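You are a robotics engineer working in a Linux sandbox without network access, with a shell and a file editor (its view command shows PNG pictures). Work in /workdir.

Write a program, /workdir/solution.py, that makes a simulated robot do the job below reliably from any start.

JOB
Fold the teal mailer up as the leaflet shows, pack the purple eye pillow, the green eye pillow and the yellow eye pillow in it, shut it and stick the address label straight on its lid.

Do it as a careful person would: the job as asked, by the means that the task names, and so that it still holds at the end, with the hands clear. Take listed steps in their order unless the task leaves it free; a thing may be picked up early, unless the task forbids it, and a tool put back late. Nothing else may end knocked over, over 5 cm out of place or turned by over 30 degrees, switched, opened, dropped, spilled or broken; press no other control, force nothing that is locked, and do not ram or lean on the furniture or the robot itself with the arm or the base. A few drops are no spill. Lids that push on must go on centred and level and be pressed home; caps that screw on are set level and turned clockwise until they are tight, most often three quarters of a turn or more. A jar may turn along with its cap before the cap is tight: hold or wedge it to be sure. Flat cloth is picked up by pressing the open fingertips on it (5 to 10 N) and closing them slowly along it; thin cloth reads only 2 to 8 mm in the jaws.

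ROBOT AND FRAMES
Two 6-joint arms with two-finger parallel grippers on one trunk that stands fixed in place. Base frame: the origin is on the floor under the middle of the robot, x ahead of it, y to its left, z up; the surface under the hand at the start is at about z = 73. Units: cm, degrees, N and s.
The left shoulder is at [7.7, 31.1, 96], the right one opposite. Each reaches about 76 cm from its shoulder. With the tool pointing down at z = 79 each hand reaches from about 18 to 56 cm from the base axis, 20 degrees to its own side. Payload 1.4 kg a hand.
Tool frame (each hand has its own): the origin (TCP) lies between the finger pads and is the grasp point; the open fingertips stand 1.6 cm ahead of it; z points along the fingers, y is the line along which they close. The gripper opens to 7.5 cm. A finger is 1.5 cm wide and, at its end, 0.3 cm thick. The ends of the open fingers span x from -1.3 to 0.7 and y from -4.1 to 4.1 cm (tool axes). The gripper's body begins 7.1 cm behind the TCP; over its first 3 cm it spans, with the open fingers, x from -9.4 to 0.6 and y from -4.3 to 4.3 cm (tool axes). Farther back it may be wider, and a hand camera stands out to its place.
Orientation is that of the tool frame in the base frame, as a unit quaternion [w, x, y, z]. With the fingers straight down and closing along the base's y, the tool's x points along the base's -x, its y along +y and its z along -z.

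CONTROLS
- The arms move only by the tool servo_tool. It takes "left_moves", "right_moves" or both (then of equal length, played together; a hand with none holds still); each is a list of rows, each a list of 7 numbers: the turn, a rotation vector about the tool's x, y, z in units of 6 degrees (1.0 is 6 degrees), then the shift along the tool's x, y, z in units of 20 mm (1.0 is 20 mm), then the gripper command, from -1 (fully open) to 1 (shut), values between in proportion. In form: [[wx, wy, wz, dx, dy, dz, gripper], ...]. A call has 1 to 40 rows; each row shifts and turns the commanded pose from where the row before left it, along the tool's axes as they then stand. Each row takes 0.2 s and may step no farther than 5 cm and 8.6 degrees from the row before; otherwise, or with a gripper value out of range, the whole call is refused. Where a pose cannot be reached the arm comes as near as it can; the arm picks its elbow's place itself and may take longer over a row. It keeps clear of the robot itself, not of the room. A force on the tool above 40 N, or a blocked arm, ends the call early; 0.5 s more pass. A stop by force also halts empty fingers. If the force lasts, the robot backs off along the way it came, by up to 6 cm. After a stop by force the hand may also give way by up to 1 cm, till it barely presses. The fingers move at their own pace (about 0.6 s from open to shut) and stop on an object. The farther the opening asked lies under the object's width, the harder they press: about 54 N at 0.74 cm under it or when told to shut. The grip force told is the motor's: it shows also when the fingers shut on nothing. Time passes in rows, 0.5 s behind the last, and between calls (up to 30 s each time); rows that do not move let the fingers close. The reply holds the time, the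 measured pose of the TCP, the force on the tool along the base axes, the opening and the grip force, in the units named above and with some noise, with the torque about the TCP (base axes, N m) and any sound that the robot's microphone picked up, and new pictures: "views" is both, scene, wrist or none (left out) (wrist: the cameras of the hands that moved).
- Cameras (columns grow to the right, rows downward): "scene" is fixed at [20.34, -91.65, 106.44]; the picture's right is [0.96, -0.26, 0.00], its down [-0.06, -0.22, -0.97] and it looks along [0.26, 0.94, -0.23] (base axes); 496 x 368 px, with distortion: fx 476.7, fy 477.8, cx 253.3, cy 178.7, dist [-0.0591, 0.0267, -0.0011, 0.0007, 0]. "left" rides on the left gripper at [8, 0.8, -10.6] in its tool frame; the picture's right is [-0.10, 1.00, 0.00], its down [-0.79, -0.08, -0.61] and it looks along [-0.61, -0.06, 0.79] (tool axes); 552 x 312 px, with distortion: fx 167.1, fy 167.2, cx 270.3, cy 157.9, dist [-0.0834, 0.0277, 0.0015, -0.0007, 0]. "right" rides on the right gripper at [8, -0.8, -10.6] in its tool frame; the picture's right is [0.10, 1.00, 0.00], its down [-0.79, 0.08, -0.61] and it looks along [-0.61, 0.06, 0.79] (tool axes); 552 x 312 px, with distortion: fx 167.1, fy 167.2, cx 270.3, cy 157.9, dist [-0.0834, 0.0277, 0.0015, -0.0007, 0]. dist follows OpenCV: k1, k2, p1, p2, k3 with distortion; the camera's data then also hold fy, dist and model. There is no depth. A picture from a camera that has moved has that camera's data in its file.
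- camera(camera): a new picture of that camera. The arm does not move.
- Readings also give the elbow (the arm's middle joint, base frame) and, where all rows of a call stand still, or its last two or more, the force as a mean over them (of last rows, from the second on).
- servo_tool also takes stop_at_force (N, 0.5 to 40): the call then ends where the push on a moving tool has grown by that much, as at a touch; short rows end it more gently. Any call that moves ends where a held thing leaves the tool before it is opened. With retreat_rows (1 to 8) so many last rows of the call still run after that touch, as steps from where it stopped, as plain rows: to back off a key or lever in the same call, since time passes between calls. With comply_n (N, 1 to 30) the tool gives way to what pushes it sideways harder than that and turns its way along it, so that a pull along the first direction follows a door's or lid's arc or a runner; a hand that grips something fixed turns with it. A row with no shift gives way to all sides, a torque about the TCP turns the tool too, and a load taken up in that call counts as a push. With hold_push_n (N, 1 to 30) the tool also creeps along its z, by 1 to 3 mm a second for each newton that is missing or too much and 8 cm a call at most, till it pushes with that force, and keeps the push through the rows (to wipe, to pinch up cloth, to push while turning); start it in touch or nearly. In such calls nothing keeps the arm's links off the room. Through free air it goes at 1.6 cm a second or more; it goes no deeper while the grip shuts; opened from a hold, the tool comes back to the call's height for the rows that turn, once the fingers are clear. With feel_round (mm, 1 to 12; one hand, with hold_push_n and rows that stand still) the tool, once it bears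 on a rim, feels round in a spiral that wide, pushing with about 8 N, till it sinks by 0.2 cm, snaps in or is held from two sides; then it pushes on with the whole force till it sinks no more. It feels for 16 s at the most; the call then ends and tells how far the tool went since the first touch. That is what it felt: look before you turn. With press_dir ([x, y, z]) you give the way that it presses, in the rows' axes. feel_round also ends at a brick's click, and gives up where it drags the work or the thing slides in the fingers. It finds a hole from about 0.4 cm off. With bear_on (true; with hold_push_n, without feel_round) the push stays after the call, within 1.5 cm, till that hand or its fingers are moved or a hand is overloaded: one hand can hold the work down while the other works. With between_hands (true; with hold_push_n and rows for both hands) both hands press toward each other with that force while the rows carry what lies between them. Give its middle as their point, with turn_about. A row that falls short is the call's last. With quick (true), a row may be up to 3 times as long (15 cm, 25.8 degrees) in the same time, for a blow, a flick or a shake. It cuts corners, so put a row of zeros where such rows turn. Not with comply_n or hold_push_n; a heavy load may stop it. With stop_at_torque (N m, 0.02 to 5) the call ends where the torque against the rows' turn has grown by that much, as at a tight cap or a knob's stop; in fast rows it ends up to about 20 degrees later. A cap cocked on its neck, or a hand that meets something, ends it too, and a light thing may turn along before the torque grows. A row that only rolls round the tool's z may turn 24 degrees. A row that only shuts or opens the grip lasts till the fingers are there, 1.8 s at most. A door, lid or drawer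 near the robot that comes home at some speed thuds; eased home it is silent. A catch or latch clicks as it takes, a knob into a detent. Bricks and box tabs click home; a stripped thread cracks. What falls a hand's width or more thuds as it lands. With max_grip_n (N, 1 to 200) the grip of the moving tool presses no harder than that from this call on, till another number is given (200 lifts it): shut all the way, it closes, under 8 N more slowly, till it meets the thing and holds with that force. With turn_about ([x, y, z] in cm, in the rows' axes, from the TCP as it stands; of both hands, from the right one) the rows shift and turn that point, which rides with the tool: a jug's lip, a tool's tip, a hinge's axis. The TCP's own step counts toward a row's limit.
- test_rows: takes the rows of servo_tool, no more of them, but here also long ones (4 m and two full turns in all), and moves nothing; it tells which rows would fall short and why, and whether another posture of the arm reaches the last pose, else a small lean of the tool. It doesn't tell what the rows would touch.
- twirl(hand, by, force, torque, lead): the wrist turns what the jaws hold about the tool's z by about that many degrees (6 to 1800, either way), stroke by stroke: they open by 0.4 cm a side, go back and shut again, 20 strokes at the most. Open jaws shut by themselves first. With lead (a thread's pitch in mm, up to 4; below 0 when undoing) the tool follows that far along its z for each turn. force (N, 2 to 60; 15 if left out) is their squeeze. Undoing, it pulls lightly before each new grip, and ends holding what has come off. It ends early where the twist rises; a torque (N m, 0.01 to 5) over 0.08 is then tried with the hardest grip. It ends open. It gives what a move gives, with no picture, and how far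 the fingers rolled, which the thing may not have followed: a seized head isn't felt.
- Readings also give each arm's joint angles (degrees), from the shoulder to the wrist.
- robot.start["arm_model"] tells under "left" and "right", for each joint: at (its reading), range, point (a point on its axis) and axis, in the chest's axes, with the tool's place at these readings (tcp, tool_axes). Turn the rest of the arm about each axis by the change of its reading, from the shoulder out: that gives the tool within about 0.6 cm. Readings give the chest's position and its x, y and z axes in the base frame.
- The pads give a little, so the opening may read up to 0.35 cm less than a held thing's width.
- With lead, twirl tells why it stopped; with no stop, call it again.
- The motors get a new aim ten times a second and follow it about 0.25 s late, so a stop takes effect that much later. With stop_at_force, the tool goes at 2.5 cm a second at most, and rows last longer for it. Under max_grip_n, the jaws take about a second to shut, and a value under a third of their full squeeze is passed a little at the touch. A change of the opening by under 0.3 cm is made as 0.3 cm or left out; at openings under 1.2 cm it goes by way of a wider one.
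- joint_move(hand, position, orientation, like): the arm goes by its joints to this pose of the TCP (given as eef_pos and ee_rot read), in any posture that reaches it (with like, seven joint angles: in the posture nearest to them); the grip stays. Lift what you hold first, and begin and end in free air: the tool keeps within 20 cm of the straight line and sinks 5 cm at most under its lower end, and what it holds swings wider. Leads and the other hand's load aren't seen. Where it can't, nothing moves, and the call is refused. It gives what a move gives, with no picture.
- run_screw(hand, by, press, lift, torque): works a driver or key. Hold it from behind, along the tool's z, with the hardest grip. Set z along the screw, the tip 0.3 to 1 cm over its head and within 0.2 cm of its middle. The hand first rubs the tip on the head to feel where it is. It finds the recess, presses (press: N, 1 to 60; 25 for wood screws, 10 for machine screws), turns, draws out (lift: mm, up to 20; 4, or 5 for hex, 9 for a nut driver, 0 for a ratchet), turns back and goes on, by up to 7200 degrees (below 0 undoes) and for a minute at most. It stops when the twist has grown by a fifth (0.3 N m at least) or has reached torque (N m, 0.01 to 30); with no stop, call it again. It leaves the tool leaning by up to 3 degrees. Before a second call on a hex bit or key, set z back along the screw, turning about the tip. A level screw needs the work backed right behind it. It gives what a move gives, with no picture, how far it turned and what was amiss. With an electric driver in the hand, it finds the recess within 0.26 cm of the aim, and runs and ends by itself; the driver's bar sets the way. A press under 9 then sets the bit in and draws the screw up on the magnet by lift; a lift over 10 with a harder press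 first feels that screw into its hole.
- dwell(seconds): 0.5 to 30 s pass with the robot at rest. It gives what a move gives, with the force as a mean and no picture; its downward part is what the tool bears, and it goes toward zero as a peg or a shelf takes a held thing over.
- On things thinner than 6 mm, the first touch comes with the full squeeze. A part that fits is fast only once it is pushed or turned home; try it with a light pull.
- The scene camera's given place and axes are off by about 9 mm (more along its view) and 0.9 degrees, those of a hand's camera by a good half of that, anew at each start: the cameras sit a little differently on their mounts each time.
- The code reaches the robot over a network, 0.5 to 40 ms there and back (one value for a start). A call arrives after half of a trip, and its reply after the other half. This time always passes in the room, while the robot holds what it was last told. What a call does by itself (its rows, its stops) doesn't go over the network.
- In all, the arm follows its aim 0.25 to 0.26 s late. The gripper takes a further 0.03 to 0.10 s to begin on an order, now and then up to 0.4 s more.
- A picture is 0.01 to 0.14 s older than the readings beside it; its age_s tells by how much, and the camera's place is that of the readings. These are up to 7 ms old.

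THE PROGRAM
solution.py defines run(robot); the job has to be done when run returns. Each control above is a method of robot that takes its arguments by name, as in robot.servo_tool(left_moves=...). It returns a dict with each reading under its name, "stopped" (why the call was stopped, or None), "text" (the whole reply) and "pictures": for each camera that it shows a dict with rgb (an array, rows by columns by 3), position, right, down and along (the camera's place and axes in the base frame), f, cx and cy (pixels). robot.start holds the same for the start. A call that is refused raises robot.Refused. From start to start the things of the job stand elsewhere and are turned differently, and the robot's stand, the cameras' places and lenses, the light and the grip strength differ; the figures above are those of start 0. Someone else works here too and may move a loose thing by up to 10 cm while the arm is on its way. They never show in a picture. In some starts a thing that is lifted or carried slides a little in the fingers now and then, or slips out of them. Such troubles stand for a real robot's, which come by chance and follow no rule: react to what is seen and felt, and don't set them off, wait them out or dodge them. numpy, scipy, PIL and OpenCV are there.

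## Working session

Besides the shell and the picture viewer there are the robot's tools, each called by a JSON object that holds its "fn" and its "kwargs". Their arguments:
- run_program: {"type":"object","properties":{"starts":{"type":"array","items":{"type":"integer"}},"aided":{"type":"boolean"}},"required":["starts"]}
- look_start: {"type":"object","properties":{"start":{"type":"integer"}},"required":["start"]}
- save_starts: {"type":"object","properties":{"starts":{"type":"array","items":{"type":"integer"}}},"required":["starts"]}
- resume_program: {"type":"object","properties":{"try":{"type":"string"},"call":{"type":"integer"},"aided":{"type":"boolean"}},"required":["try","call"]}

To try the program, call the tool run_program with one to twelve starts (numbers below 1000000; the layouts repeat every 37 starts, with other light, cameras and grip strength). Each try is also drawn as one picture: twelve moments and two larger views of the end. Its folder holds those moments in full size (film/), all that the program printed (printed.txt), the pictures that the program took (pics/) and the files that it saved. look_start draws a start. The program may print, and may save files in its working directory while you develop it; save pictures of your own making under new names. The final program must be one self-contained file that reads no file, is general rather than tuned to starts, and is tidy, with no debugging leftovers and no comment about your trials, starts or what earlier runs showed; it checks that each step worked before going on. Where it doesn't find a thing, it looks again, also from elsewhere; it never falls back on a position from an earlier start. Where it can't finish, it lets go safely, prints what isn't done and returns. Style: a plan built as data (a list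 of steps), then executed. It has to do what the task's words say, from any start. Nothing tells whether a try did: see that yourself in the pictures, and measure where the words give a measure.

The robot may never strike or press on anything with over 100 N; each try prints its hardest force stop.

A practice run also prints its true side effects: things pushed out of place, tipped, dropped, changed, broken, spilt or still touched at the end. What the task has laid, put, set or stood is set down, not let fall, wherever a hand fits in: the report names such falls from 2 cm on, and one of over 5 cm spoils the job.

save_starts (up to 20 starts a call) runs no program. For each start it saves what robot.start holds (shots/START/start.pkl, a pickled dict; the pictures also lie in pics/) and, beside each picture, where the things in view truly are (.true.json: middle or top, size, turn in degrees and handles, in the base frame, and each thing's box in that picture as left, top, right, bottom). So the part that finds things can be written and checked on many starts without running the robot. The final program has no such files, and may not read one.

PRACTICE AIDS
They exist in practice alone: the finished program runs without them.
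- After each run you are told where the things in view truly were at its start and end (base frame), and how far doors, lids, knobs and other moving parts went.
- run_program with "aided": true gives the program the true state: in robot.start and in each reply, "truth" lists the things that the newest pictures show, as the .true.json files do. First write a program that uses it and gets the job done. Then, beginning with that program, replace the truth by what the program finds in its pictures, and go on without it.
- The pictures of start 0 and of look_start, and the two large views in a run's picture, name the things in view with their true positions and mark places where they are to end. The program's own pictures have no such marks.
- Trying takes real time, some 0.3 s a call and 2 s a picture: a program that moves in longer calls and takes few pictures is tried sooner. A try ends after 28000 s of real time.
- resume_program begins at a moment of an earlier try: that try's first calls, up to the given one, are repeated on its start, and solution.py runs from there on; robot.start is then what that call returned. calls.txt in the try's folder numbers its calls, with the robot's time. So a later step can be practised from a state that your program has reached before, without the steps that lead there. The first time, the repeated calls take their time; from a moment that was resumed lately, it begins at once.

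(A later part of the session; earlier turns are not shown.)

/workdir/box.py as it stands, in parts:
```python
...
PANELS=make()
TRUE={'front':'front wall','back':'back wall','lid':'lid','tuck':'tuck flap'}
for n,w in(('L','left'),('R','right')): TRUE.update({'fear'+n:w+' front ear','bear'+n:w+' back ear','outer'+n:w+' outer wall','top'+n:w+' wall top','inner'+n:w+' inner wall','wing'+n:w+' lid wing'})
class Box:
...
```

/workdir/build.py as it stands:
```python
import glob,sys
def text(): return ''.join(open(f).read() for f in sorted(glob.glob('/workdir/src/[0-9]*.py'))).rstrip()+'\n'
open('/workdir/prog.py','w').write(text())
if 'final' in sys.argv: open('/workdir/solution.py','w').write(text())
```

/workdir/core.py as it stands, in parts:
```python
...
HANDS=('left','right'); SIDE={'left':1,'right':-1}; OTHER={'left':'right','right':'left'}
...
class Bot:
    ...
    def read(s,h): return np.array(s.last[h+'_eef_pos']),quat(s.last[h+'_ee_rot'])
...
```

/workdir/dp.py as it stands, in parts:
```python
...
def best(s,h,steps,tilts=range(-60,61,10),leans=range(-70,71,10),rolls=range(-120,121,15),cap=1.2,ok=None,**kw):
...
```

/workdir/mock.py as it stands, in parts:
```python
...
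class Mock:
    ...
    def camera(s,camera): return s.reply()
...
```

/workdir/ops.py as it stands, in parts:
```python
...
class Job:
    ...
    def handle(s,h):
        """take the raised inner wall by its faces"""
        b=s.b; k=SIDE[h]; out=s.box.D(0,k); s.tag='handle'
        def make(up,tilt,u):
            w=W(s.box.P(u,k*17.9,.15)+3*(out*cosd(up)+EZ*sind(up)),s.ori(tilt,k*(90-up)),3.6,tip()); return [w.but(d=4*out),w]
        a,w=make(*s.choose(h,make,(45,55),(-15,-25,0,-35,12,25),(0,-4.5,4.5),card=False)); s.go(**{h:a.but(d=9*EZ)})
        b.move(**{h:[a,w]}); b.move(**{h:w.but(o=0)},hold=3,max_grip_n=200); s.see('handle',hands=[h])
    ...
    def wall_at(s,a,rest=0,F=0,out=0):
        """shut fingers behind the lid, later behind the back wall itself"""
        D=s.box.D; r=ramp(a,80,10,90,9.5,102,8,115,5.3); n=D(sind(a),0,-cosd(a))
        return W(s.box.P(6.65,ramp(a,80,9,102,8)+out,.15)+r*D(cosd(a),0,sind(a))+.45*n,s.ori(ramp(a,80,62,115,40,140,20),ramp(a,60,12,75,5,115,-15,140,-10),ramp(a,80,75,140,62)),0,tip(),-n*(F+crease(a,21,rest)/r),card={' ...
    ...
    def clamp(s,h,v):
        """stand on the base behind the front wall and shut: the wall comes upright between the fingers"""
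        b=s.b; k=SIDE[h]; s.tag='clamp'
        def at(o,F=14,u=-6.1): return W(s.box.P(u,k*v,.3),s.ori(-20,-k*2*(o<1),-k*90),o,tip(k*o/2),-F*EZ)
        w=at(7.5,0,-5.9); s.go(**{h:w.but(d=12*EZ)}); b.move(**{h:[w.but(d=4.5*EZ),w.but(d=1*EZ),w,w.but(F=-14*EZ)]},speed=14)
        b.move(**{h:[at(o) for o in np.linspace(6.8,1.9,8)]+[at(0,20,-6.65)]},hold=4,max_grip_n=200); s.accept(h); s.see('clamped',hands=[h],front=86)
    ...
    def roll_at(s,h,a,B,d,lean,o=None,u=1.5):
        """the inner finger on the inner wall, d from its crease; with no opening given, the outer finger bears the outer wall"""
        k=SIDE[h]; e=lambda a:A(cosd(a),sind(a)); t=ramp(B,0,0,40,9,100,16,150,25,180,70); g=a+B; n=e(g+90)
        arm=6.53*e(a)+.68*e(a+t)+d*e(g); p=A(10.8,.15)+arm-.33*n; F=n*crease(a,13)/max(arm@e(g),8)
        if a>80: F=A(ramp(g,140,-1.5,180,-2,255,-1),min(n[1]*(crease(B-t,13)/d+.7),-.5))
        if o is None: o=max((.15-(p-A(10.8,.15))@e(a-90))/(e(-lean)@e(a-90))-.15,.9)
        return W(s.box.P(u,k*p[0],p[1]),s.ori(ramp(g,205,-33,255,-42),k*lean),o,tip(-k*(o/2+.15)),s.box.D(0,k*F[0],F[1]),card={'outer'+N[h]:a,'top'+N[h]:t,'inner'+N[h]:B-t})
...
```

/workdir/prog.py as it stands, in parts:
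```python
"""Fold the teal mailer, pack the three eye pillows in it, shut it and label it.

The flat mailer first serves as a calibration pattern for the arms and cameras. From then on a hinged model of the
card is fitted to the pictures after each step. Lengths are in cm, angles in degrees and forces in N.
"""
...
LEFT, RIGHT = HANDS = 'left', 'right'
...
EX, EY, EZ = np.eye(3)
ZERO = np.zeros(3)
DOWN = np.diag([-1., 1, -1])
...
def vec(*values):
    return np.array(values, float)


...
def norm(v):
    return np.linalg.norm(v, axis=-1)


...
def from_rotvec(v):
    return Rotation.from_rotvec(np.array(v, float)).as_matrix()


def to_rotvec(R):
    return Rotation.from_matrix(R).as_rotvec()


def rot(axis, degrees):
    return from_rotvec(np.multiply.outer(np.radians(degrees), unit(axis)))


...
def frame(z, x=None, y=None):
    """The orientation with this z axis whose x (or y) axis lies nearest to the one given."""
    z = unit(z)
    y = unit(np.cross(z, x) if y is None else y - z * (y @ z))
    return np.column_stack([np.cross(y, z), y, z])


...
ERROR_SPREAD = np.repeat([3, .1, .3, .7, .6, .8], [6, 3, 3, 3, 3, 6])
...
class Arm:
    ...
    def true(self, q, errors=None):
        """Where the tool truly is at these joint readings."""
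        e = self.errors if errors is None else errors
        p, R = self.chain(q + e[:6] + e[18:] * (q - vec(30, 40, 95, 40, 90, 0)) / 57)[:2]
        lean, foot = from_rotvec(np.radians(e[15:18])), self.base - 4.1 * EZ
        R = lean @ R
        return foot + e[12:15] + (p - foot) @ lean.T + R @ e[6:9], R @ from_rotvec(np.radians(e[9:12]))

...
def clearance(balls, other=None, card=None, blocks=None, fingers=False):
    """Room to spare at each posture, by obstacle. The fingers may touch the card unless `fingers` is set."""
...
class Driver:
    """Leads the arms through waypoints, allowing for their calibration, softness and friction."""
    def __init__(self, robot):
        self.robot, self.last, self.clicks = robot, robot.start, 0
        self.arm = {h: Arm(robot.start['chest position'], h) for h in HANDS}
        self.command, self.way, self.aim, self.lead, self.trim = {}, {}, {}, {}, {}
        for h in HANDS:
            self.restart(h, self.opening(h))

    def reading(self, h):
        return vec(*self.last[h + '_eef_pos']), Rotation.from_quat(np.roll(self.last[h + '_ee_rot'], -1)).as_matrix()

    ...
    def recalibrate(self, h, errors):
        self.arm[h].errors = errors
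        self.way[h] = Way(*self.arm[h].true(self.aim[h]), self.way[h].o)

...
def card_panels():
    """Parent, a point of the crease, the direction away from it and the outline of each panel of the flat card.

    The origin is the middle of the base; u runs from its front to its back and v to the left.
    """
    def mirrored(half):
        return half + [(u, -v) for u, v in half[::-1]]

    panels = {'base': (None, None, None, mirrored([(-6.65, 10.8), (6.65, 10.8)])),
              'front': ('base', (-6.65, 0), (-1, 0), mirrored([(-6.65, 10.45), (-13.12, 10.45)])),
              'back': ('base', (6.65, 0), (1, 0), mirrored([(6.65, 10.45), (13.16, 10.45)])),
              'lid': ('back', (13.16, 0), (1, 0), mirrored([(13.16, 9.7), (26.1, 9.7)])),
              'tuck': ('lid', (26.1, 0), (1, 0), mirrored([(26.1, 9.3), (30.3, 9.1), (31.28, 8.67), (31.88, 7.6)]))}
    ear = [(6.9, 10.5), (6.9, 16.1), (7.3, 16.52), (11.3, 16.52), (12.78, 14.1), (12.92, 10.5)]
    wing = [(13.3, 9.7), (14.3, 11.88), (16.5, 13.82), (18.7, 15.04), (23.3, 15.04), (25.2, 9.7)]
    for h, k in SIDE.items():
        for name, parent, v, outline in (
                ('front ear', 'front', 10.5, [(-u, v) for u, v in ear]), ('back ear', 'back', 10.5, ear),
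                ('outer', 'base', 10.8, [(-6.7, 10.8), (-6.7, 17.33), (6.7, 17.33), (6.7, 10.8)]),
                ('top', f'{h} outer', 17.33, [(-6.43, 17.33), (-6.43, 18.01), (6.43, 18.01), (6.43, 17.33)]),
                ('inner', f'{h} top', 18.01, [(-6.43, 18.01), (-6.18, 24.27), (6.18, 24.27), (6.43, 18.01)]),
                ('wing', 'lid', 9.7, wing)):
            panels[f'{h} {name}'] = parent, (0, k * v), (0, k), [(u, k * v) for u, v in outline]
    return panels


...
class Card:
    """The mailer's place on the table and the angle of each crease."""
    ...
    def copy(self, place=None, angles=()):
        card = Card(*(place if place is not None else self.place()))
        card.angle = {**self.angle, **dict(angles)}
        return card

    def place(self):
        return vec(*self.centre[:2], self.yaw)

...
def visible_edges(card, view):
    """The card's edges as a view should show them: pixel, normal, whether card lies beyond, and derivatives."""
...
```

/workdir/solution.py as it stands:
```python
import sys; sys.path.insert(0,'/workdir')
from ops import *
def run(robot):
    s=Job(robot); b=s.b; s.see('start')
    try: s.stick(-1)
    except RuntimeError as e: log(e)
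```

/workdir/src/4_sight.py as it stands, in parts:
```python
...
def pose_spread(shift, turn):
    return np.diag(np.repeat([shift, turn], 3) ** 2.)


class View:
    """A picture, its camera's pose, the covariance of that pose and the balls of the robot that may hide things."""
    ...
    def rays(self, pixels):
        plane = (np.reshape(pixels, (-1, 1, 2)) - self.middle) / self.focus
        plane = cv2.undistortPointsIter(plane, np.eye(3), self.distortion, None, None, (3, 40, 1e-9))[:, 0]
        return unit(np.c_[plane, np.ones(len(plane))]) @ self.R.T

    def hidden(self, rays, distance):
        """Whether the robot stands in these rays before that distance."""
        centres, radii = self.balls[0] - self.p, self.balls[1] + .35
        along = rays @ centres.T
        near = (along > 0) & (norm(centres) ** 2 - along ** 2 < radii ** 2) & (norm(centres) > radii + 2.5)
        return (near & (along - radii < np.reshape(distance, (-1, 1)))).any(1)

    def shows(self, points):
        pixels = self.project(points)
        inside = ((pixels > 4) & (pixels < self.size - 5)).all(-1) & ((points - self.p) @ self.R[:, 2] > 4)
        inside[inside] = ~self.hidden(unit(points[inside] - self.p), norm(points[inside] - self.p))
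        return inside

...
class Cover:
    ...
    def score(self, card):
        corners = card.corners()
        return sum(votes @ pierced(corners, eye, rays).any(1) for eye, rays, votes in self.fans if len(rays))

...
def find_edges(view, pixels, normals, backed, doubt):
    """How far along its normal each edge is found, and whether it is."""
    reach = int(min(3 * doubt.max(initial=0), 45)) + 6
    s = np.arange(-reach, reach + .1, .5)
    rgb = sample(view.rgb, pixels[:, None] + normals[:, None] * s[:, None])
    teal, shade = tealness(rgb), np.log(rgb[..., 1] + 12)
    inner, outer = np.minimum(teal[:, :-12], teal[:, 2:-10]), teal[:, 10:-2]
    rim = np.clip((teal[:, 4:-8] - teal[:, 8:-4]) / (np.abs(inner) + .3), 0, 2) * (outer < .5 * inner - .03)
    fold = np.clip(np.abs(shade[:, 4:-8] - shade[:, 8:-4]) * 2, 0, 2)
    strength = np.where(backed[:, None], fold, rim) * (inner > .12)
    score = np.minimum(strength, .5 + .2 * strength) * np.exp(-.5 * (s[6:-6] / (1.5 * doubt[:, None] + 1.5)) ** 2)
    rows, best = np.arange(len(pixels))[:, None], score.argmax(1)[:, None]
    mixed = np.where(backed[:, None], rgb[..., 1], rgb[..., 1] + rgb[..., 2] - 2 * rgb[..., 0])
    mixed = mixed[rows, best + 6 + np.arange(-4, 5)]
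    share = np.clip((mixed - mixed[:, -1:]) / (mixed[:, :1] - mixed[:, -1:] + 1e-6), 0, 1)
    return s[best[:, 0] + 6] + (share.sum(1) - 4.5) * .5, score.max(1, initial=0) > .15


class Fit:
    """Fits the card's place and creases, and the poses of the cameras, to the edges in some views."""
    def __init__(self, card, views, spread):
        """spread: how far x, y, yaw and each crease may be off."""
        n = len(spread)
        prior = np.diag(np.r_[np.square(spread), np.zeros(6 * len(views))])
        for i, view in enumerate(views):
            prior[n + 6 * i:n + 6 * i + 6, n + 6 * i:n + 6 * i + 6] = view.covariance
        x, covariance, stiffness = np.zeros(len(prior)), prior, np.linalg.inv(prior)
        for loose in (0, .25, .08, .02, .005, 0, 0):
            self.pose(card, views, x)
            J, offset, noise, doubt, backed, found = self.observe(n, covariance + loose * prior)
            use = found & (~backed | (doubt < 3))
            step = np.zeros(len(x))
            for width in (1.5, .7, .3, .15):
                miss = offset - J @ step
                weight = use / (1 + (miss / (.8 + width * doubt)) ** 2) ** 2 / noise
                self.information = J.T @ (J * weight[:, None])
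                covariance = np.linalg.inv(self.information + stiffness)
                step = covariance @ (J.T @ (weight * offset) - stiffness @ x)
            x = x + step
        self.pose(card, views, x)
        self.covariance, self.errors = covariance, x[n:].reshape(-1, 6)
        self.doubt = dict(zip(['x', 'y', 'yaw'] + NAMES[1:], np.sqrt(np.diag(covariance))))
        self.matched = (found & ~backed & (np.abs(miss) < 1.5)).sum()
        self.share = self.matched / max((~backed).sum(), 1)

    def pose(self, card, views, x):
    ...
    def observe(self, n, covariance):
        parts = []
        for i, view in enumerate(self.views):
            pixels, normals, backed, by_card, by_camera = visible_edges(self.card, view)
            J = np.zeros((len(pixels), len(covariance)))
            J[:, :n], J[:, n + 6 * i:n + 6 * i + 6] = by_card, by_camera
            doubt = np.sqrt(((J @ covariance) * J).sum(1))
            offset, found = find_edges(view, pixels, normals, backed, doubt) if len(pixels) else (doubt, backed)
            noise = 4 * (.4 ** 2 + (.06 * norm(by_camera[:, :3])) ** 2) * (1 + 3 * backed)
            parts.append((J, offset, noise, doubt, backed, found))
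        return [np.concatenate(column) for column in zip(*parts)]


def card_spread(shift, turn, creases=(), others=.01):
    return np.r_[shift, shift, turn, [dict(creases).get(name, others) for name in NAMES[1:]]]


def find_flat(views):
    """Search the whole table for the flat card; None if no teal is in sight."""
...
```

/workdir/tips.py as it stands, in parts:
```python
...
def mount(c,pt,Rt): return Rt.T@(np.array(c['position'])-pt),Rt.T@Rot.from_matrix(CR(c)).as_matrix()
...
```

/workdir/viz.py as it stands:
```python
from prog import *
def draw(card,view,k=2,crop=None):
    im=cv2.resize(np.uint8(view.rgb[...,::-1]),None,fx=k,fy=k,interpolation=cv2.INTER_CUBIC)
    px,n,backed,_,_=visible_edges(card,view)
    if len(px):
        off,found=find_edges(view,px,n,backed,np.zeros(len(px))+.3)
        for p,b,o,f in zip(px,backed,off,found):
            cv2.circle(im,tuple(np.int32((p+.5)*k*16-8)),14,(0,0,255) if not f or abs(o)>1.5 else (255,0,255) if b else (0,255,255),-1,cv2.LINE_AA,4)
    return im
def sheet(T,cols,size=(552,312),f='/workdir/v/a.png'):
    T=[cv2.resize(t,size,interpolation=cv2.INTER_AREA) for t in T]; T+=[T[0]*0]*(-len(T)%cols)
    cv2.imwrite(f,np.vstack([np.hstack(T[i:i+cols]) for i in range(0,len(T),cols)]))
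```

View /workdir/v/a.png

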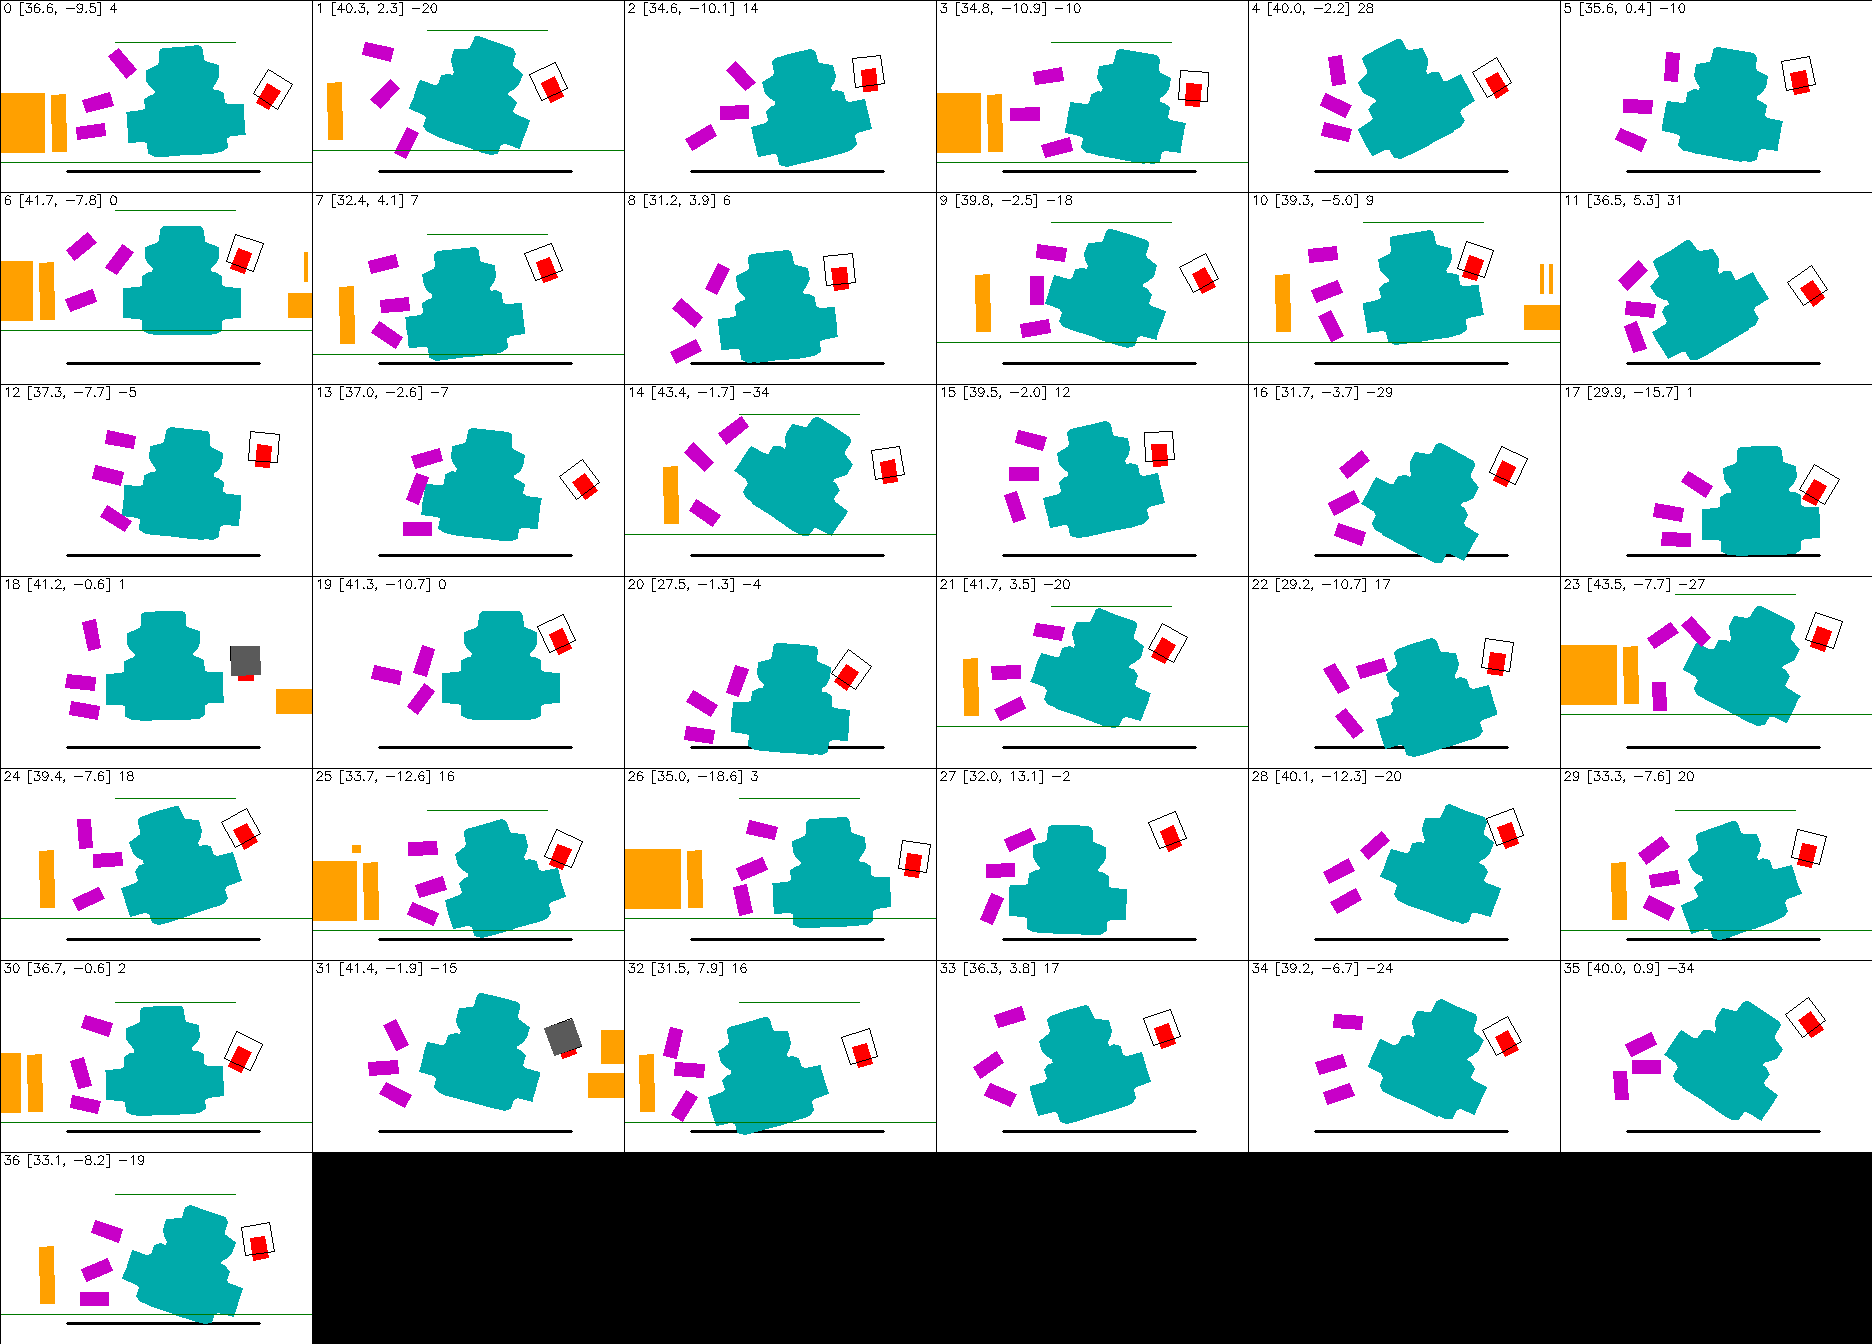

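```bash
cd /workdir; python3 - <<'E'
import re
s=open('src/4_sight.py').read()
old=s[s.index("    def hidden(self, rays, distance):"):s.index("    def shows(self, points):")]
new='''    def hidden(self, rays, distance):
        """Whether the robot stands in these rays before that distance."""
        centres, radii, distance = self.balls[0] - self.p, self.balls[1] + .4, np.reshape(distance, (-1, 1))
        along = rays @ centres.T
        near = (along > 0) & (norm(centres) ** 2 - along ** 2 < radii ** 2) & (norm(centres) > radii + 2.5)
        at_shelf = self.p + rays * np.maximum((83.4 - self.p[2]) / np.minimum(rays[:, 2:], -1e-3), 0)
        return (near & (along - radii < distance)).any(1) | (at_shelf[:, 0] < 17.5) & (abs(at_shelf[:, 1]) < 42)

'''
s=s.replace(old,new)
s=s.replace('''    return s[best[:, 0] + 6] + (share.sum(1) - 4.5) * .5, score.max(1, initial=0) > .15
''','''    glare = rgb[:, 2 * reach - 4].min(1) > 225
    return s[best[:, 0] + 6] + (share.sum(1) - 4.5) * .5, score.max(1) > .15, glare
''').replace('"""How far along its normal each edge is found, and whether it is."""','"""How far along its normal each edge is found, whether it is, and whether it is lost in glare."""')
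s=s.replace("J, offset, noise, doubt, backed, found = self.observe","J, offset, noise, doubt, backed, found, glare = self.observe")
s=s.replace('''        self.matched = (found & ~backed & (np.abs(miss) < 1.5)).sum()
        self.share = self.matched / max((~backed).sum(), 1)
''','''        good = found & (np.abs(miss) < 1.5)
        self.matched = (good & ~backed).sum()
        self.share = self.matched / max((~backed & (good | ~glare)).sum(), 1)
''')
s=s.replace('''            offset, found = find_edges(view, pixels, normals, backed, doubt) if len(pixels) else (doubt, backed)
''','''            offset, *flags = find_edges(view, pixels, normals, backed, doubt) if len(J) else (doubt, backed, backed)
''').replace("parts.append((J, offset, noise, doubt, backed, found))","parts.append((J, offset, noise, doubt, backed, *flags))")
open('src/4_sight.py','w').write(s)
v=open('viz.py').read().replace("off,found=","off,found,_=");open('viz.py','w').write(v)
E
cat > src/5_eyes.py <<'E'
# ---------------------------------------------------------------- the cameras

SCENE = 'scene'
UNKNOWNS = {'card': slice(0, 3), LEFT: slice(3, 33), RIGHT: slice(33, 63), SCENE: slice(63, 69)}
MOUNT_SPREAD = np.repeat([.5, .35], 3)
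PRIOR = np.r_[3, 3, 6, ERROR_SPREAD, MOUNT_SPREAD, ERROR_SPREAD, MOUNT_SPREAD, [.8] * 3, [.7] * 3]
WOBBLE = {LEFT: pose_spread(.1, .28), RIGHT: pose_spread(.1, .28), SCENE: pose_spread(.02, .02)}


def given_pose(picture):
    return vec(*picture['position']), frame(picture['along'], x=picture['right'])


def pose_change(start, end):
    return np.r_[end[0] - start[0], np.degrees(to_rotvec(end[1] @ start[1].T))]


class Shot:
    """A picture, and how the arms stood for it."""

    def __init__(self, driver, camera, picture):
        self.camera, self.picture = camera, picture
        self.stand = {h: (driver.q(h), driver.opening(h)) for h in HANDS}


class Eyes:
    """Knows where the cameras truly are. It learns that, and the errors of the arms, from shots of the flat card."""

    def __init__(self, driver):
        self.driver, self.mount = driver, {}
        for h in HANDS:
            (p, R), (eye, axes) = driver.reading(h), given_pose(driver.robot.start['pictures'][h])
            self.mount[h] = (eye - p) @ R, R.T @ axes
        self.reset()

    def reset(self):
        self.errors, self.covariance = np.zeros(len(PRIOR)), np.diag(PRIOR ** 2)

    def shoot(self, camera):
        return Shot(self.driver, camera, self.driver.robot.camera(camera=camera)['pictures'][camera])

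    def pose(self, shot, errors):
        e = errors[UNKNOWNS[shot.camera]]
        if shot.camera == SCENE:
            (p, R), (offset, turn) = given_pose(shot.picture), (ZERO, np.eye(3))
        else:
            p, R = self.driver.arm[shot.camera].true(shot.stand[shot.camera][0], e[:-6])
            offset, turn = self.mount[shot.camera]
        return p + R @ (offset + e[-6:-3]), R @ from_rotvec(np.radians(e[-3:])) @ turn

    def pose_to_card(self, shot, errors, card):
        """The camera's pose with the card's own error moved over to it."""
        (p, R), back = self.pose(shot, errors), rot(EZ, -errors[2])
        return card.centre + back @ (p - card.centre - vec(*errors[:2], 0)), back @ R

    def slopes(self, shot, pose):
        """A pose that depends on the errors, and its derivatives."""
        now, H = pose(self.errors), np.zeros((6, len(PRIOR)))
        for i in np.r_[UNKNOWNS['card'], UNKNOWNS[shot.camera]]:
            H[:, i] = pose_change(now, pose(self.errors + .01 * np.eye(len(PRIOR))[i])) * 100
        return now, H

    def view(self, shot, card=None):
        """The shot with its camera's pose: in the base frame or, while calibrating, relative to the card."""
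        now, H = self.slopes(shot, lambda e: self.pose_to_card(shot, e, card) if card else self.pose(shot, e))
        balls = []
        for h, (q, opening) in shot.stand.items():
            balls.append(self.driver.arm[h].balls(q, opening)[:2])
            if h == shot.camera:
                p, R = self.driver.arm[h].true(q)
                centres = (balls[-1][0] - p) @ R - self.mount[h][0] - self.errors[UNKNOWNS[h]][-6:-3]
                balls[-1] = now[0] + centres @ self.mount[h][1] @ now[1].T, balls[-1][1]
        balls = [np.concatenate(column) for column in zip(*balls)]
        return View(shot.picture, *now, H @ self.covariance @ H.T + WOBBLE[shot.camera], balls)

    def measure(self, shot, card):
        """Where a shot was taken from, going by the card's edges, and how much that tells; None if they are not seen."""
        fit = Fit(card, [self.view(shot, card)], card_spread(.001, .001))
        told = fit.information[-6:, -6:]
        told = np.linalg.solve(np.eye(6) + told @ WOBBLE[shot.camera], told)
        return (shot, (fit.views[0].p, fit.views[0].R), told) if fit.matched > 25 and fit.share > .6 else None

    def solve(self, measures, card, rounds):
        """Update the errors from these measures; gives how far each of them is off, in squared spreads."""
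        for _ in range(rounds):
            told_all, pull, misses = np.diag(PRIOR ** -2), -self.errors / PRIOR ** 2, []
            for shot, seen, told in measures:
                now, H = self.slopes(shot, lambda e: self.pose_to_card(shot, e, card))
                miss = pose_change(now, seen)
                misses.append(miss @ told @ miss)
                weight = 1 / max(1, misses[-1] / 20) ** 2 if rounds > 1 else 1
                told_all, pull = told_all + weight * H.T @ told @ H, pull + weight * H.T @ told @ miss
            self.covariance = np.linalg.inv(told_all)
            self.errors = self.errors + self.covariance @ pull
        for h in HANDS:
            self.driver.recalibrate(h, self.errors[UNKNOWNS[h]][:-6])
        return vec(*misses)

    def calibrate(self, shots, card):
        """Gives the card's place and, for each shot, whether it agrees with the others."""
        self.reset()
        measures = []
        for shot in shots:
            measures += filter(None, [self.measure(shot, card)])
            self.solve(measures, card, 1)
        self.solve(measures, card, 3)
        measures = list(filter(None, (self.measure(shot, card) for shot in shots)))
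        agreeing = [m[0] for m, miss in zip(measures, self.solve(measures, card, 3)) if miss < 30]
        card, self.errors[:3] = card.copy(card.place() + self.errors[:3]), 0
        known = self.covariance[:, :3]
        self.covariance = self.covariance - known @ np.linalg.solve(known[:3], known.T)
        return card, [shot in agreeing for shot in shots]


E
python3 build.py; cat > t1.py <<'E'
import pickle,time
from prog import *
import viz
np.set_printoptions(precision=2,suppress=True,linewidth=200)
class R: pass
def load(n,run):
    r=R(); r.start=pickle.load(open(f'shots/{n}/start.pkl','rb')); d=Driver(r); e=Eyes(d)
    first=[Shot(d,c,r.start['pictures'][c]) for c in (SCENE,LEFT,RIGHT)]; shots=[]
    for x in pickle.load(open(f'runs/{run}/rec.pkl','rb')):
        d.last=x['read']; s=Shot(d,x['cam'],x['pic']); s.truth=x['truth']; shots.append(s)
    return d,e,first,shots
if __name__=='__main__':
    d,e,first,shots=load(30,'014_start30')
    t=time.time(); card=find_flat([e.view(s) for s in first]); print(card.place(),time.time()-t)
    for sel in (range(28),list(range(0,28,2)),list(range(1,28,2))):
        c,ok=e.calibrate(first+[shots[i] for i in sel],card); print(c.place(),np.int32(ok),time.time()-t)
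        for h in (RIGHT,LEFT,SCENE): print(h,e.errors[UNKNOWNS[h]])
        for h,tt in {'right':vec(-.08,.14,2.5),'left':vec(.55,.03,1.13)}.items():
            mp=e.mount[h][0]; er=e.errors[UNKNOWNS[h]]; X=(tt-mp)*7.95/7.74
            print(h,'tip seen at',mp+er[-6:-3]+from_rotvec(np.radians(er[-3:]))@X, np.sqrt(np.diag(e.covariance))[UNKNOWNS[h]][-6:])
E
python3 t1.py
```

```text
[37.42 -0.68  4.1 ] 0.6930496692657471
[36.   -0.85  2.43] [1 1 1 1 1 1 1 1 1 1 1 1 1 1 1 1 1 1 1 1 1 1 1 1 1 1 1 1 1 1 1] 8.063859462738037
right [-0.43 -0.77  0.99  0.22 -1.62  2.69  0.02 -0.01 -0.05 -0.3   0.11  0.03 -0.38 -0.24 -0.53 -0.3  -0.46 -0.02 -0.24  0.21 -0.43 -0.63 -0.34 -0.03  0.62 -0.26 -1.23 -0.4   0.13  0.06]
left [-0.31  0.05  0.49  2.31 -1.16 -2.86  0.    0.    0.   -0.13 -0.02  0.03  0.45 -0.64 -0.62  0.17 -0.75  0.01 -0.08  0.08 -0.3  -0.47 -0.08 -0.06  0.08  0.05  0.01 -0.18 -0.02  0.03]
scene [-0.45 -0.35  1.01 -0.6  -0.28 -0.71]
right tip seen at [ 0.36 -0.01  1.64] [0.12 0.14 0.16 0.24 0.24 0.34]
left tip seen at [0.42 0.09 1.45] [0.12 0.14 0.15 0.24 0.24 0.34]
[35.99 -0.83  2.43] [1 1 1 1 1 1 1 1 1 1 1 1 1 1 1 1 1] 11.108563423156738
right [-0.4  -0.87  1.25  0.05 -1.68  2.68  0.02 -0.01 -0.04 -0.27  0.07  0.03 -0.36 -0.24 -0.3  -0.32 -0.4  -0.02 -0.27  0.28 -0.34 -0.6  -0.28  0.06  0.6  -0.29 -1.04 -0.35  0.08  0.06]
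left [-0.27  0.12  0.67  2.1  -1.03 -2.84  0.    0.    0.   -0.11 -0.04  0.03  0.44 -0.65 -0.49  0.16 -0.74  0.01  0.01  0.15 -0.22 -0.38 -0.03  0.08  0.06  0.04  0.04 -0.16 -0.04  0.03]
scene [-0.47 -0.35  1.02 -0.6  -0.28 -0.71]
right tip seen at [ 0.32 -0.05  1.82] [0.14 0.16 0.2  0.25 0.25 0.34]
left tip seen at [0.4  0.08 1.48] [0.14 0.16 0.19 0.25 0.25 0.34]
[36.09 -0.86  2.41] [1 1 1 1 1 1 1 1 1 1 1 1 1 1 1 1 1] 14.165313005447388
right [-0.52 -0.62  0.53  0.57 -1.63  2.63  0.03 -0.01 -0.05 -0.27  0.11  0.03 -0.42 -0.3  -0.56 -0.22 -0.47 -0.02 -0.19  0.07 -0.56 -0.84 -0.41 -0.08  0.63 -0.24 -1.16 -0.35  0.14  0.06]
left [-0.4   0.07  0.17  2.49 -1.23 -2.96  0.    0.   -0.   -0.1   0.    0.03  0.44 -0.58 -0.68  0.26 -0.71  0.02 -0.15 -0.12 -0.33 -0.35  0.03 -0.18  0.06  0.05 -0.01 -0.14  0.    0.04]
scene [-0.4  -0.36  1.03 -0.6  -0.25 -0.7 ]
right tip seen at [ 0.37 -0.01  1.71] [0.13 0.15 0.21 0.25 0.24 0.34]
left tip seen at [0.41 0.09 1.43] [0.13 0.15 0.2  0.24 0.24 0.34]/workdir/t1.py:20: RuntimeWarning: invalid value encountered in sqrt
  print(h,'tip seen at',mp+er[-6:-3]+from_rotvec(np.radians(er[-3:]))@X, np.sqrt(np.diag(e.covariance))[UNKNOWNS[h]][-6:])
```

```bash
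cd /workdir; cat > design.py <<'E'
import pickle,glob,time,sys
import core
from prog import *
np.set_printoptions(precision=2,suppress=True,linewidth=200)
Q=[]
for f in sorted(glob.glob('runs/0[4-7]*/state2.pkl')):
    for e in pickle.load(open(f,'rb')):
        for h in HANDS:
            if e['way'][h].p[2]<90 and abs(e['way'][h].p[1])<32: Q.append(e['qw'][h])
Q=np.unique(np.round(np.array(Q)/8)*8,axis=0); print(len(Q),np.percentile(Q,[2,25,50,75,98],axis=0))
class R: pass
r=R(); r.start=pickle.load(open('shots/30/start.pkl','rb')); d=Driver(r); e=Eyes(d); h=LEFT; arm=d.arm[h]
rng=np.random.default_rng(0); home=d.arm[RIGHT].solve(vec(31,-33,93),DOWN); other=d.arm[RIGHT].balls(home,7.5)
lo,hi=vec(-5,0,30,-50,35,-105),vec(70,80,145,82,145,105); C=[]
while len(C)<700:
    q=rng.uniform(lo,hi,(500,6)).round(); B=arm.balls(q,7.5); c,rad,part=B; p,Rr=arm.true(q)
    ok=((c[...,2]-rad).min(1)>84)&((c[...,0]+rad).max(1)<60)&(p[:,0]>24)&(np.abs(p[:,1])<28)&(p[:,1]>-12)&(p[:,2]<97)&((c[...,1]+rad).max(1)<50)
    room=clearance(B,other); ok&=np.min([room[k] for k in room],0)>3
    C+=list(q[ok])
cards=[Card(32,13,0),Card(36,-1,10),Card(38,-14,-15),Card(42,3,-20)]
base=Shot(d,h,r.start['pictures'][h]); idx=np.r_[0:33]; TOLD=[]; keep=[]
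for q in C:
    base.stand={LEFT:(q,7.5),RIGHT:(home,7.5)}; T=[]; n=[]
    v=e.view(base)
    for card in cards:
        px,nn,backed,_,J=visible_edges(card,v); n.append(len(px))
        if len(px)<40: break
        noise=4*(.4**2+(.06*norm(J[:,:3]))**2); I=J.T@(J/noise[:,None]); I=np.linalg.solve(np.eye(6)+I@WOBBLE[h],I)
        H=e.slopes(base,lambda x:e.pose_to_card(base,x,cards[1]))[1][:,idx]; T.append(H.T@I@H)
    else: TOLD.append(T); keep.append((q,n))
TOLD=np.array(TOLD); print(len(keep))
Gs=[]
for q in Q[rng.choice(len(Q),150)]:
    def pose(x):
        p,Rr=arm.true(q,x[3:27]); back=rot(EZ,-x[2]); return cards[1].centre+back@(p+1.6*Rr[:,2]-cards[1].centre-vec(*x[:2],0)),back@Rr
    G=e.slopes(base,pose)[1][:,idx]*vec(1,1,1,.1,.1,.1)[:,None]; Gs.append(G.T@G)
G=np.mean(Gs,0); P0=np.diag(PRIOR[idx]**-2)
def cost(I): return np.sqrt(np.einsum('...ij,ij->...',np.linalg.inv(I),G).mean(-1))
for N in (8,10,12):
    sel=[]
    for it in range(4*N):
        if len(sel)==N: sel.pop(0)
        c=cost(P0+TOLD[sel].sum(0)+TOLD); c[sel]=99; sel.append(c.argmin())
    print(N,c.min())
    if N==10: best=list(sel)
for i in best: q,n=keep[i]; p,Rr=arm.true(q); print(q,p,Rr[:,2],n)
pickle.dump([keep[i][0] for i in best],open('/tmp/survey.pkl','wb'))
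E
time python3 design.py
```

```text
436 [[ -8.   8.  40. -88.  16. -96.]
 [  8.  24. 104. -16.  40. -56.]
 [ 24.  32. 120.  16.  80.   8.]
 [ 40.  40. 128.  32.  96.  32.]
 [ 64.  72. 152.  72. 136.  80.]]
518
8 0.2524375185496615
10 0.23792825155542807
12 0.22969331563665243
[  0.  21. 112.  69.  40. -85.] [31.08 20.05 88.59] [-0.24 -0.77 -0.6 ] [109, 187, 187, 172]
[ 63.  19. 138. -35. 144. -43.] [36.12  4.37 90.22] [ 0.95 -0.08 -0.31] [82, 101, 138, 119]
[33. 63. 36. 80. 51. 33.] [38.95 -6.13 91.21] [-0.33 -0.54 -0.78] [55, 131, 152, 129]
[ 26.   4. 123.  54. 113. -95.] [34.92 27.58 91.39] [ 0.16  0.36 -0.92] [140, 158, 68, 146]
[  9.  19. 143. -24.  36. 101.] [36.73  8.91 89.92] [ 0.26 -0.86 -0.44] [97, 162, 171, 137]
[-4. 46. 68. 82. 71. 38.] [42.82 24.55 89.44] [-0.24 -0.34 -0.91] [133, 126, 87, 149]
[ 61.  49.  84.  74. 141. -70.] [37.01  6.06 88.64] [ 0.54  0.63 -0.56] [149, 126, 80, 146]
[  11.   19.  141.  -41.   70. -100.] [51.25 19.53 88.78] [ 0.74 -0.49 -0.46] [92, 142, 127, 175]
[ 62.   6. 102.  55. 111.  58.] [24.51  0.43 96.52] [ 0.44 -0.07 -0.89] [142, 176, 198, 189]
[ 26.  42.  83.  15.  42. -79.] [52.63 -3.31 89.3 ] [ 0.06 -0.86 -0.51] [62, 86, 135, 83]
real	0m41.164s
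user	0m40.713s
sys	0m0.624s
```

```bash
cd /workdir; cat > t2.py <<'E'
import pickle,glob,sys,time
from t1 import *
TRUE={'front':'front wall','back':'back wall','lid':'lid','tuck':'tuck flap'}
for w in HANDS: TRUE.update({f'{w} front ear':w+' front ear',f'{w} back ear':w+' back ear',f'{w} outer':w+' outer wall',f'{w} top':w+' wall top',f'{w} inner':w+' inner wall',f'{w} wing':w+' lid wing'})
d,e,first,shots=load(30,'014_start30'); card=find_flat([e.view(s) for s in first]); c,ok=e.calibrate(first+shots[:28],card)
off=c.place()-vec(36.7,-.6,2.2); cases=[]
for f in sorted(glob.glob('runs/0[5-7]*_start30/rec.pkl')):
    ang={}
    for i,x in enumerate(pickle.load(open(f,'rb'))):
        T={t['name'].replace('teal mailer ',''):t for t in x['truth'] or []}
        ang.update({n:T[k]['now'] for n,k in TRUE.items() if k in T})
        if 'teal mailer' in T and len(ang)==16 and T['teal mailer']['tilt']<2:
            m=T['teal mailer']; d.last=x['read']; cases.append((f[5:8],i,Shot(d,x['cam'],x['pic']),Card(*(vec(*m['centre'][:2],m['yaw']+90)+off)).copy(angles=ang)))
print(len(cases),[(c,sum(k[2].camera==c for k in cases)) for c in (SCENE,LEFT,RIGHT)])
pickle.dump((e.errors,e.covariance,cases),open('/tmp/cases.pkl','wb'))
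for c in cases:
    if c[2].camera!=SCENE: print(c[0],c[1],c[2].camera[0],end='; ')
E
python3 t2.py
```

```text
0 [('scene', 0), ('left', 0), ('right', 0)]
```

```bash
cd /workdir; ls runs/*/rec.pkl | wc -l; python3 -c "
import pickle
r=pickle.load(open('runs/076_start30/rec.pkl','rb'))
print([(t['name'],t.get('now')) for t in r[0]['truth']])"
```

```text
72
[('teal mailer', None), ('eye pillow', None), ('teal mailer inside', None), ('eye pillow', None), ('eye pillow', None), ('address label', None), ('teal mailer left lid wing', 172.0), ('teal mailer left wall top', 90.1), ('teal mailer left inner wall', 89.2), ('teal mailer left outer wall', 89.6), ('teal mailer lid', 57.4), ('teal mailer right lid wing', 94.8), ('teal mailer right wall top', 83.8), ('teal mailer tuck flap', 48.9), ('teal mailer back wall', 91.2), ('teal mailer front wall', 89.5)]
```

```bash
cd /workdir; python3 - <<'E'
s=open('t2.py').read()
s=s.replace("""    ang={}
""","""    try: H=[x for x in pickle.load(open(f.replace('rec.pkl','state2.pkl'),'rb')) if 'box' in x['mem']]
    except Exception as ex: continue
    if not H: continue
""").replace("        ang.update({n:T","""        st=[y for y in H if y['last']['clock']<=x['read']['clock']+.01] or H[:1]; a=st[-1]['mem']['box'].a
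        ang={(k if k[-1] not in 'LR' else {'L':'left ','R':'right '}[k[-1]]+{'fear':'front ear','bear':'back ear'}.get(k[:-1],k[:-1])):v for k,v in a.items() if k!='base'}
        ang.update({n:T""").replace("import pickle,","import box,pickle,")
open('t2.py','w').write(s)
E
python3 t2.py
```

```text
349 [('scene', 289), ('left', 47), ('right', 13)]
050 3 l; 050 5 l; 050 7 l; 050 9 l; 051 12 l; 052 0 l; 052 1 l; 052 2 l; 052 3 l; 052 4 l; 052 5 l; 053 13 l; 054 2 l; 054 7 l; 054 9 r; 055 2 l; 055 9 l; 055 11 r; 056 14 r; 057 14 r; 058 9 r; 059 11 r; 060 4 l; 060 6 l; 061 0 l; 061 2 l; 061 4 l; 061 10 l; 061 12 l; 067 2 l; 067 4 l; 067 6 l; 067 8 l; 067 9 l; 067 10 l; 067 12 l; 067 14 l; 067 16 l; 067 17 l; 067 18 l; 067 20 l; 067 22 l; 067 24 l; 067 25 l; 068 1 l; 068 3 l; 068 5 l; 068 7 l; 068 8 l; 074 16 r; 075 18 r; 076 12 r; 078 2 r; 078 4 r; 078 6 r; 078 8 l; 078 10 r; 078 12 l; 078 14 l; 078 16 l; 
```

```bash
cd /workdir; cat > t3.py <<'E'
import pickle,sys,time
from t1 import *
d,e,first,shots=load(30,'014_start30'); e.errors,e.covariance,cases=pickle.load(open('/tmp/cases.pkl','rb'))
for h in HANDS: d.recalibrate(h,e.errors[UNKNOWNS[h]][:-6])
rng=np.random.default_rng(0); T=[]; sel=[c for c in cases if c[2].camera!=SCENE][::4]+[c for c in cases if c[2].camera==SCENE][::20]
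sh=lambda n:''.join(w[0] for w in n.split())+('g' if 'wing' in n else '')
for run,i,shot,true in sel:
    v=e.view(shot); up=[n for n in NAMES[1:] if abs(true.angle[n])>5 and 'top' not in n and 'inner' not in n]
    guess=true.copy(true.place()+rng.normal(size=3)*(.5,.5,2),{n:true.angle[n]+rng.normal()*5 for n in up})
    t=time.time(); f=Fit(guess,[v],card_spread(.6,2.5,{n:6 for n in up},1.5))
    print(run,i,shot.camera[0],f.matched,round(f.share,2),f.card.place()-true.place(),vec(*[f.doubt[k] for k in('x','y','yaw')]),' '.join(f'{sh(n)}{f.card.angle[n]-true.angle[n]:+.0f}/{f.doubt[n]:.0f}' for n in up),round(time.time()-t,2))
    im=viz.draw(f.card,f.views[0]); cv2.putText(im,f'{run} {i}',(5,30),0,1,(0,255,255),2); T.append(im if shot.camera!=SCENE else im[160:570,150:880])
viz.sheet(T[:15:2]+T[15::4],3,(620,350))
E
python3 t3.py
```

```text
050 3 l 81 0.99 [-0.14 -0.11 -0.57] [0.16 0.28 0.39] b+0/2 lwg+1/2 rwg+2/6 0.03
051 12 l 149 0.97 [ 0.17  0.19 -0.44] [0.15 0.16 0.36] f-6/6 b-19/1 lfe+0/6 lbe-5/3 lo+1/1 lwg-4/6 rbe+1/1 rwg+1/1 0.04
052 3 l 129 0.94 [-0.1  -0.23  0.08] [0.19 0.14 0.36] f-1/6 b+2/1 lfe-3/6 lbe-0/1 lwg-1/1 rbe+1/1 rwg+0/1 0.04
054 2 l 88 0.8 [-0.16 -0.03 -0.83] [0.17 0.16 0.52] f+1/3 b-0/1 lfe-0/2 lbe-0/1 lwg-0/3 rbe+2/6 rwg+0/2 0.03
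055 9 l 54 0.67 [-0.8   0.3   0.03] [0.2  0.31 0.69] f-7/6 b-1/2 lfe+7/6 lbe+4/6 lwg+1/6 rbe-2/6 rwg+4/5 0.03
058 9 r 82 0.79 [ 0.16  0.38 -0.39] [0.14 0.16 0.39] f+3/5 b-1/2 lfe-0/6 lbe+7/3 lwg-4/5 rfe+2/6 rbe+4/2 ro-5/1 0.04
061 0 l 75 0.66 [-0.04 -0.15 -0.9 ] [0.17 0.16 0.39] f+0/1 b+8/2 lfe-3/6 lbe+2/6 lwg+1/2 rfe+8/6 rbe+7/6 ro+1/2 rwg-8/4 0.04
061 12 l 91 0.79 [-0.04  0.04 -0.36] [0.16 0.15 0.36] f+1/1 b+2/2 lfe-5/5 lbe-3/6 lwg+2/2 rfe-0/6 rbe+9/5 ro-2/3 rwg-1/3 0.04
067 8 l 78 0.58 [-0.08 -0.07 -0.14] [0.13 0.19 0.51] f-2/1 b+1/2 lfe+6/6 lbe-4/6 lo+2/2 lwg-2/6 rfe+8/6 rbe-2/6 ro-0/2 rwg+1/6 0.03
067 14 l 26 0.51 [ 0.08 -0.04 -0.44] [0.36 0.32 1.96] f-7/6 b-10/2 lfe+3/6 lbe+5/6 lo-0/2 lwg-9/5 rfe+4/6 rbe-6/6 ro-4/6 rwg+3/6 0.02
067 20 l 0 0.0 [-1.13  0.19 -1.16] [0.6 0.6 2.5] f+1/6 b-0/6 lfe+1/6 lbe+3/6 lo-4/6 lwg+7/6 rfe+4/6 rbe+4/6 ro+6/6 rwg+4/6 0.02
068 1 l 0 0.0 [ 0.42  0.04 -2.85] [0.6 0.6 2.5] f-1/6 b-4/6 lfe-7/6 lbe+1/6 lo-3/6 lwg-5/6 rfe-5/6 rbe+1/6 ro+2/6 rwg+7/6 0.01
068 8 l 217 0.97 [-0.12 -0.19 -0.46] [0.13 0.16 0.38] f-1/1 b+1/1 lfe+6/6 lbe+2/6 lo+1/1 lwg-1/4 rfe+2/6 rbe+2/6 ro+0/1 rwg-1/3 0.05
078 2 r 177 0.95 [ 0.06 -0.24 -0.45] [0.17 0.19 0.41] f-0/1 b-1/1 l+2/1 t-8/1 lfe+0/6 lbe-7/6 lo+2/2 lwg-1/6 rfe-6/6 rbe-3/1 ro+1/1 rwg-1/6 0.04
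078 10 r 104 0.9 [-0.26  0.09  0.03] [0.19 0.17 0.49] f+0/6 b+1/2 l-1/2 t+8/6 lfe+5/6 lbe+5/6 lo+0/6 lwg+5/6 rfe+2/6 rbe+3/6 ro-1/1 rwg-6/4 0.04
050 0 s 80 0.56 [ 0.01 -0.2  -0.7 ] [0.09 0.21 0.25] lwg-1/6 rwg-5/6 0.03
050 24 s 194 0.94 [-0.06  0.05 -0.7 ] [0.08 0.18 0.19] f+0/2 b-25/1 lfe+7/6 lbe-0/2 lwg+1/2 rbe+2/2 rwg-3/2 0.04
053 9 s 175 0.93 [-0.03 -0.   -0.07] [0.07 0.17 0.21] f+2/2 b-0/1 lfe-3/6 lbe-2/6 lo+1/2 lwg-1/2 rbe-0/2 rwg-2/2 0.04
056 0 s 169 0.95 [0.06 0.47 0.13] [0.07 0.17 0.2 ] f+15/2 b+0/1 lfe-2/6 lbe+7/5 lwg+1/6 rbe-0/1 rwg-1/2 0.04
057 6 s 89 0.79 [0.19 0.88 0.39] [0.08 0.14 0.28] f+1/1 b-1/1 lfe-4/6 lbe+16/2 lwg+2/4 rfe-8/3 rbe-3/6 ro+1/1 0.03
059 3 s 124 0.89 [ 0.04 -0.09 -0.63] [0.08 0.12 0.27] f+2/2 b+1/1 lfe-5/6 lbe-3/5 lwg-7/6 rfe+6/6 rbe+8/6 ro-1/2 rwg-0/1 0.04
062 2 s 159 0.95 [-0.   -0.11 -0.38] [0.08 0.11 0.25] f-1/1 b+1/1 lfe+0/4 lbe+4/6 lwg-2/6 rfe+9/6 rbe+1/6 ro+0/2 rwg+0/1 0.04
063 6 s 185 0.93 [ 0.   -0.2   0.46] [0.08 0.11 0.25] f-0/1 b+2/1 lfe-5/6 lbe+4/6 lo+1/2 lwg-3/6 rfe+1/6 rbe-6/3 ro+8/3 rwg+0/1 0.03
066 1 s 159 0.92 [-0.   -0.05 -0.33] [0.07 0.11 0.24] f+2/1 b+3/1 lfe-3/6 lbe-1/6 lo-2/3 lwg-4/6 rfe+14/6 rbe+5/6 ro-1/2 rwg-2/1 0.03
067 19 s 150 0.93 [-0.11 -0.11 -0.08] [0.08 0.12 0.23] f+0/1 b-3/1 lfe+6/6 lbe+2/6 lo-6/2 lwg-1/6 rfe-8/3 rbe-15/3 ro+3/3 rwg-5/6 0.04
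070 3 s 195 0.94 [ 0.2   0.07 -0.02] [0.09 0.12 0.29] f-2/1 b-0/1 t+4/3 lfe+4/6 lbe-5/6 lo-6/2 lwg+1/3 rfe+2/6 rbe-11/3 ro+1/1 rwg+0/2 0.04
073 0 s 193 0.96 [-0.12 -0.09 -0.17] [0.08 0.12 0.26] f+0/1 b+1/1 t+1/1 lfe-3/6 lbe+0/6 lo-2/2 rfe-8/3 rbe-6/3 ro+1/2 rwg-1/2 0.04
074 4 s 200 0.95 [-0.01  0.06  0.49] [0.08 0.12 0.25] f-2/1 b+0/1 t+3/1 lfe+0/6 lbe-3/6 lo-2/1 lwg-2/2 rfe+5/6 rbe-6/3 ro+6/3 rwg-2/6 0.04
075 9 s 183 0.94 [0.06 0.24 0.68] [0.09 0.12 0.27] f-0/1 b-2/1 l+1/2 t+1/5 lfe-1/6 lbe+2/6 lo+2/3 lwg+6/6 rfe-8/3 rbe-8/3 ro+1/2 rwg+10/5 0.04
077 0 s 234 0.98 [-0.04 -0.05 -0.1 ] [0.07 0.12 0.23] f-0/1 b-1/1 l+1/1 t+3/5 lfe-7/6 lbe+10/6 lo-0/2 lwg-4/6 rfe+7/6 rbe-0/6 ro-1/1 rwg+1/6 0.04
```

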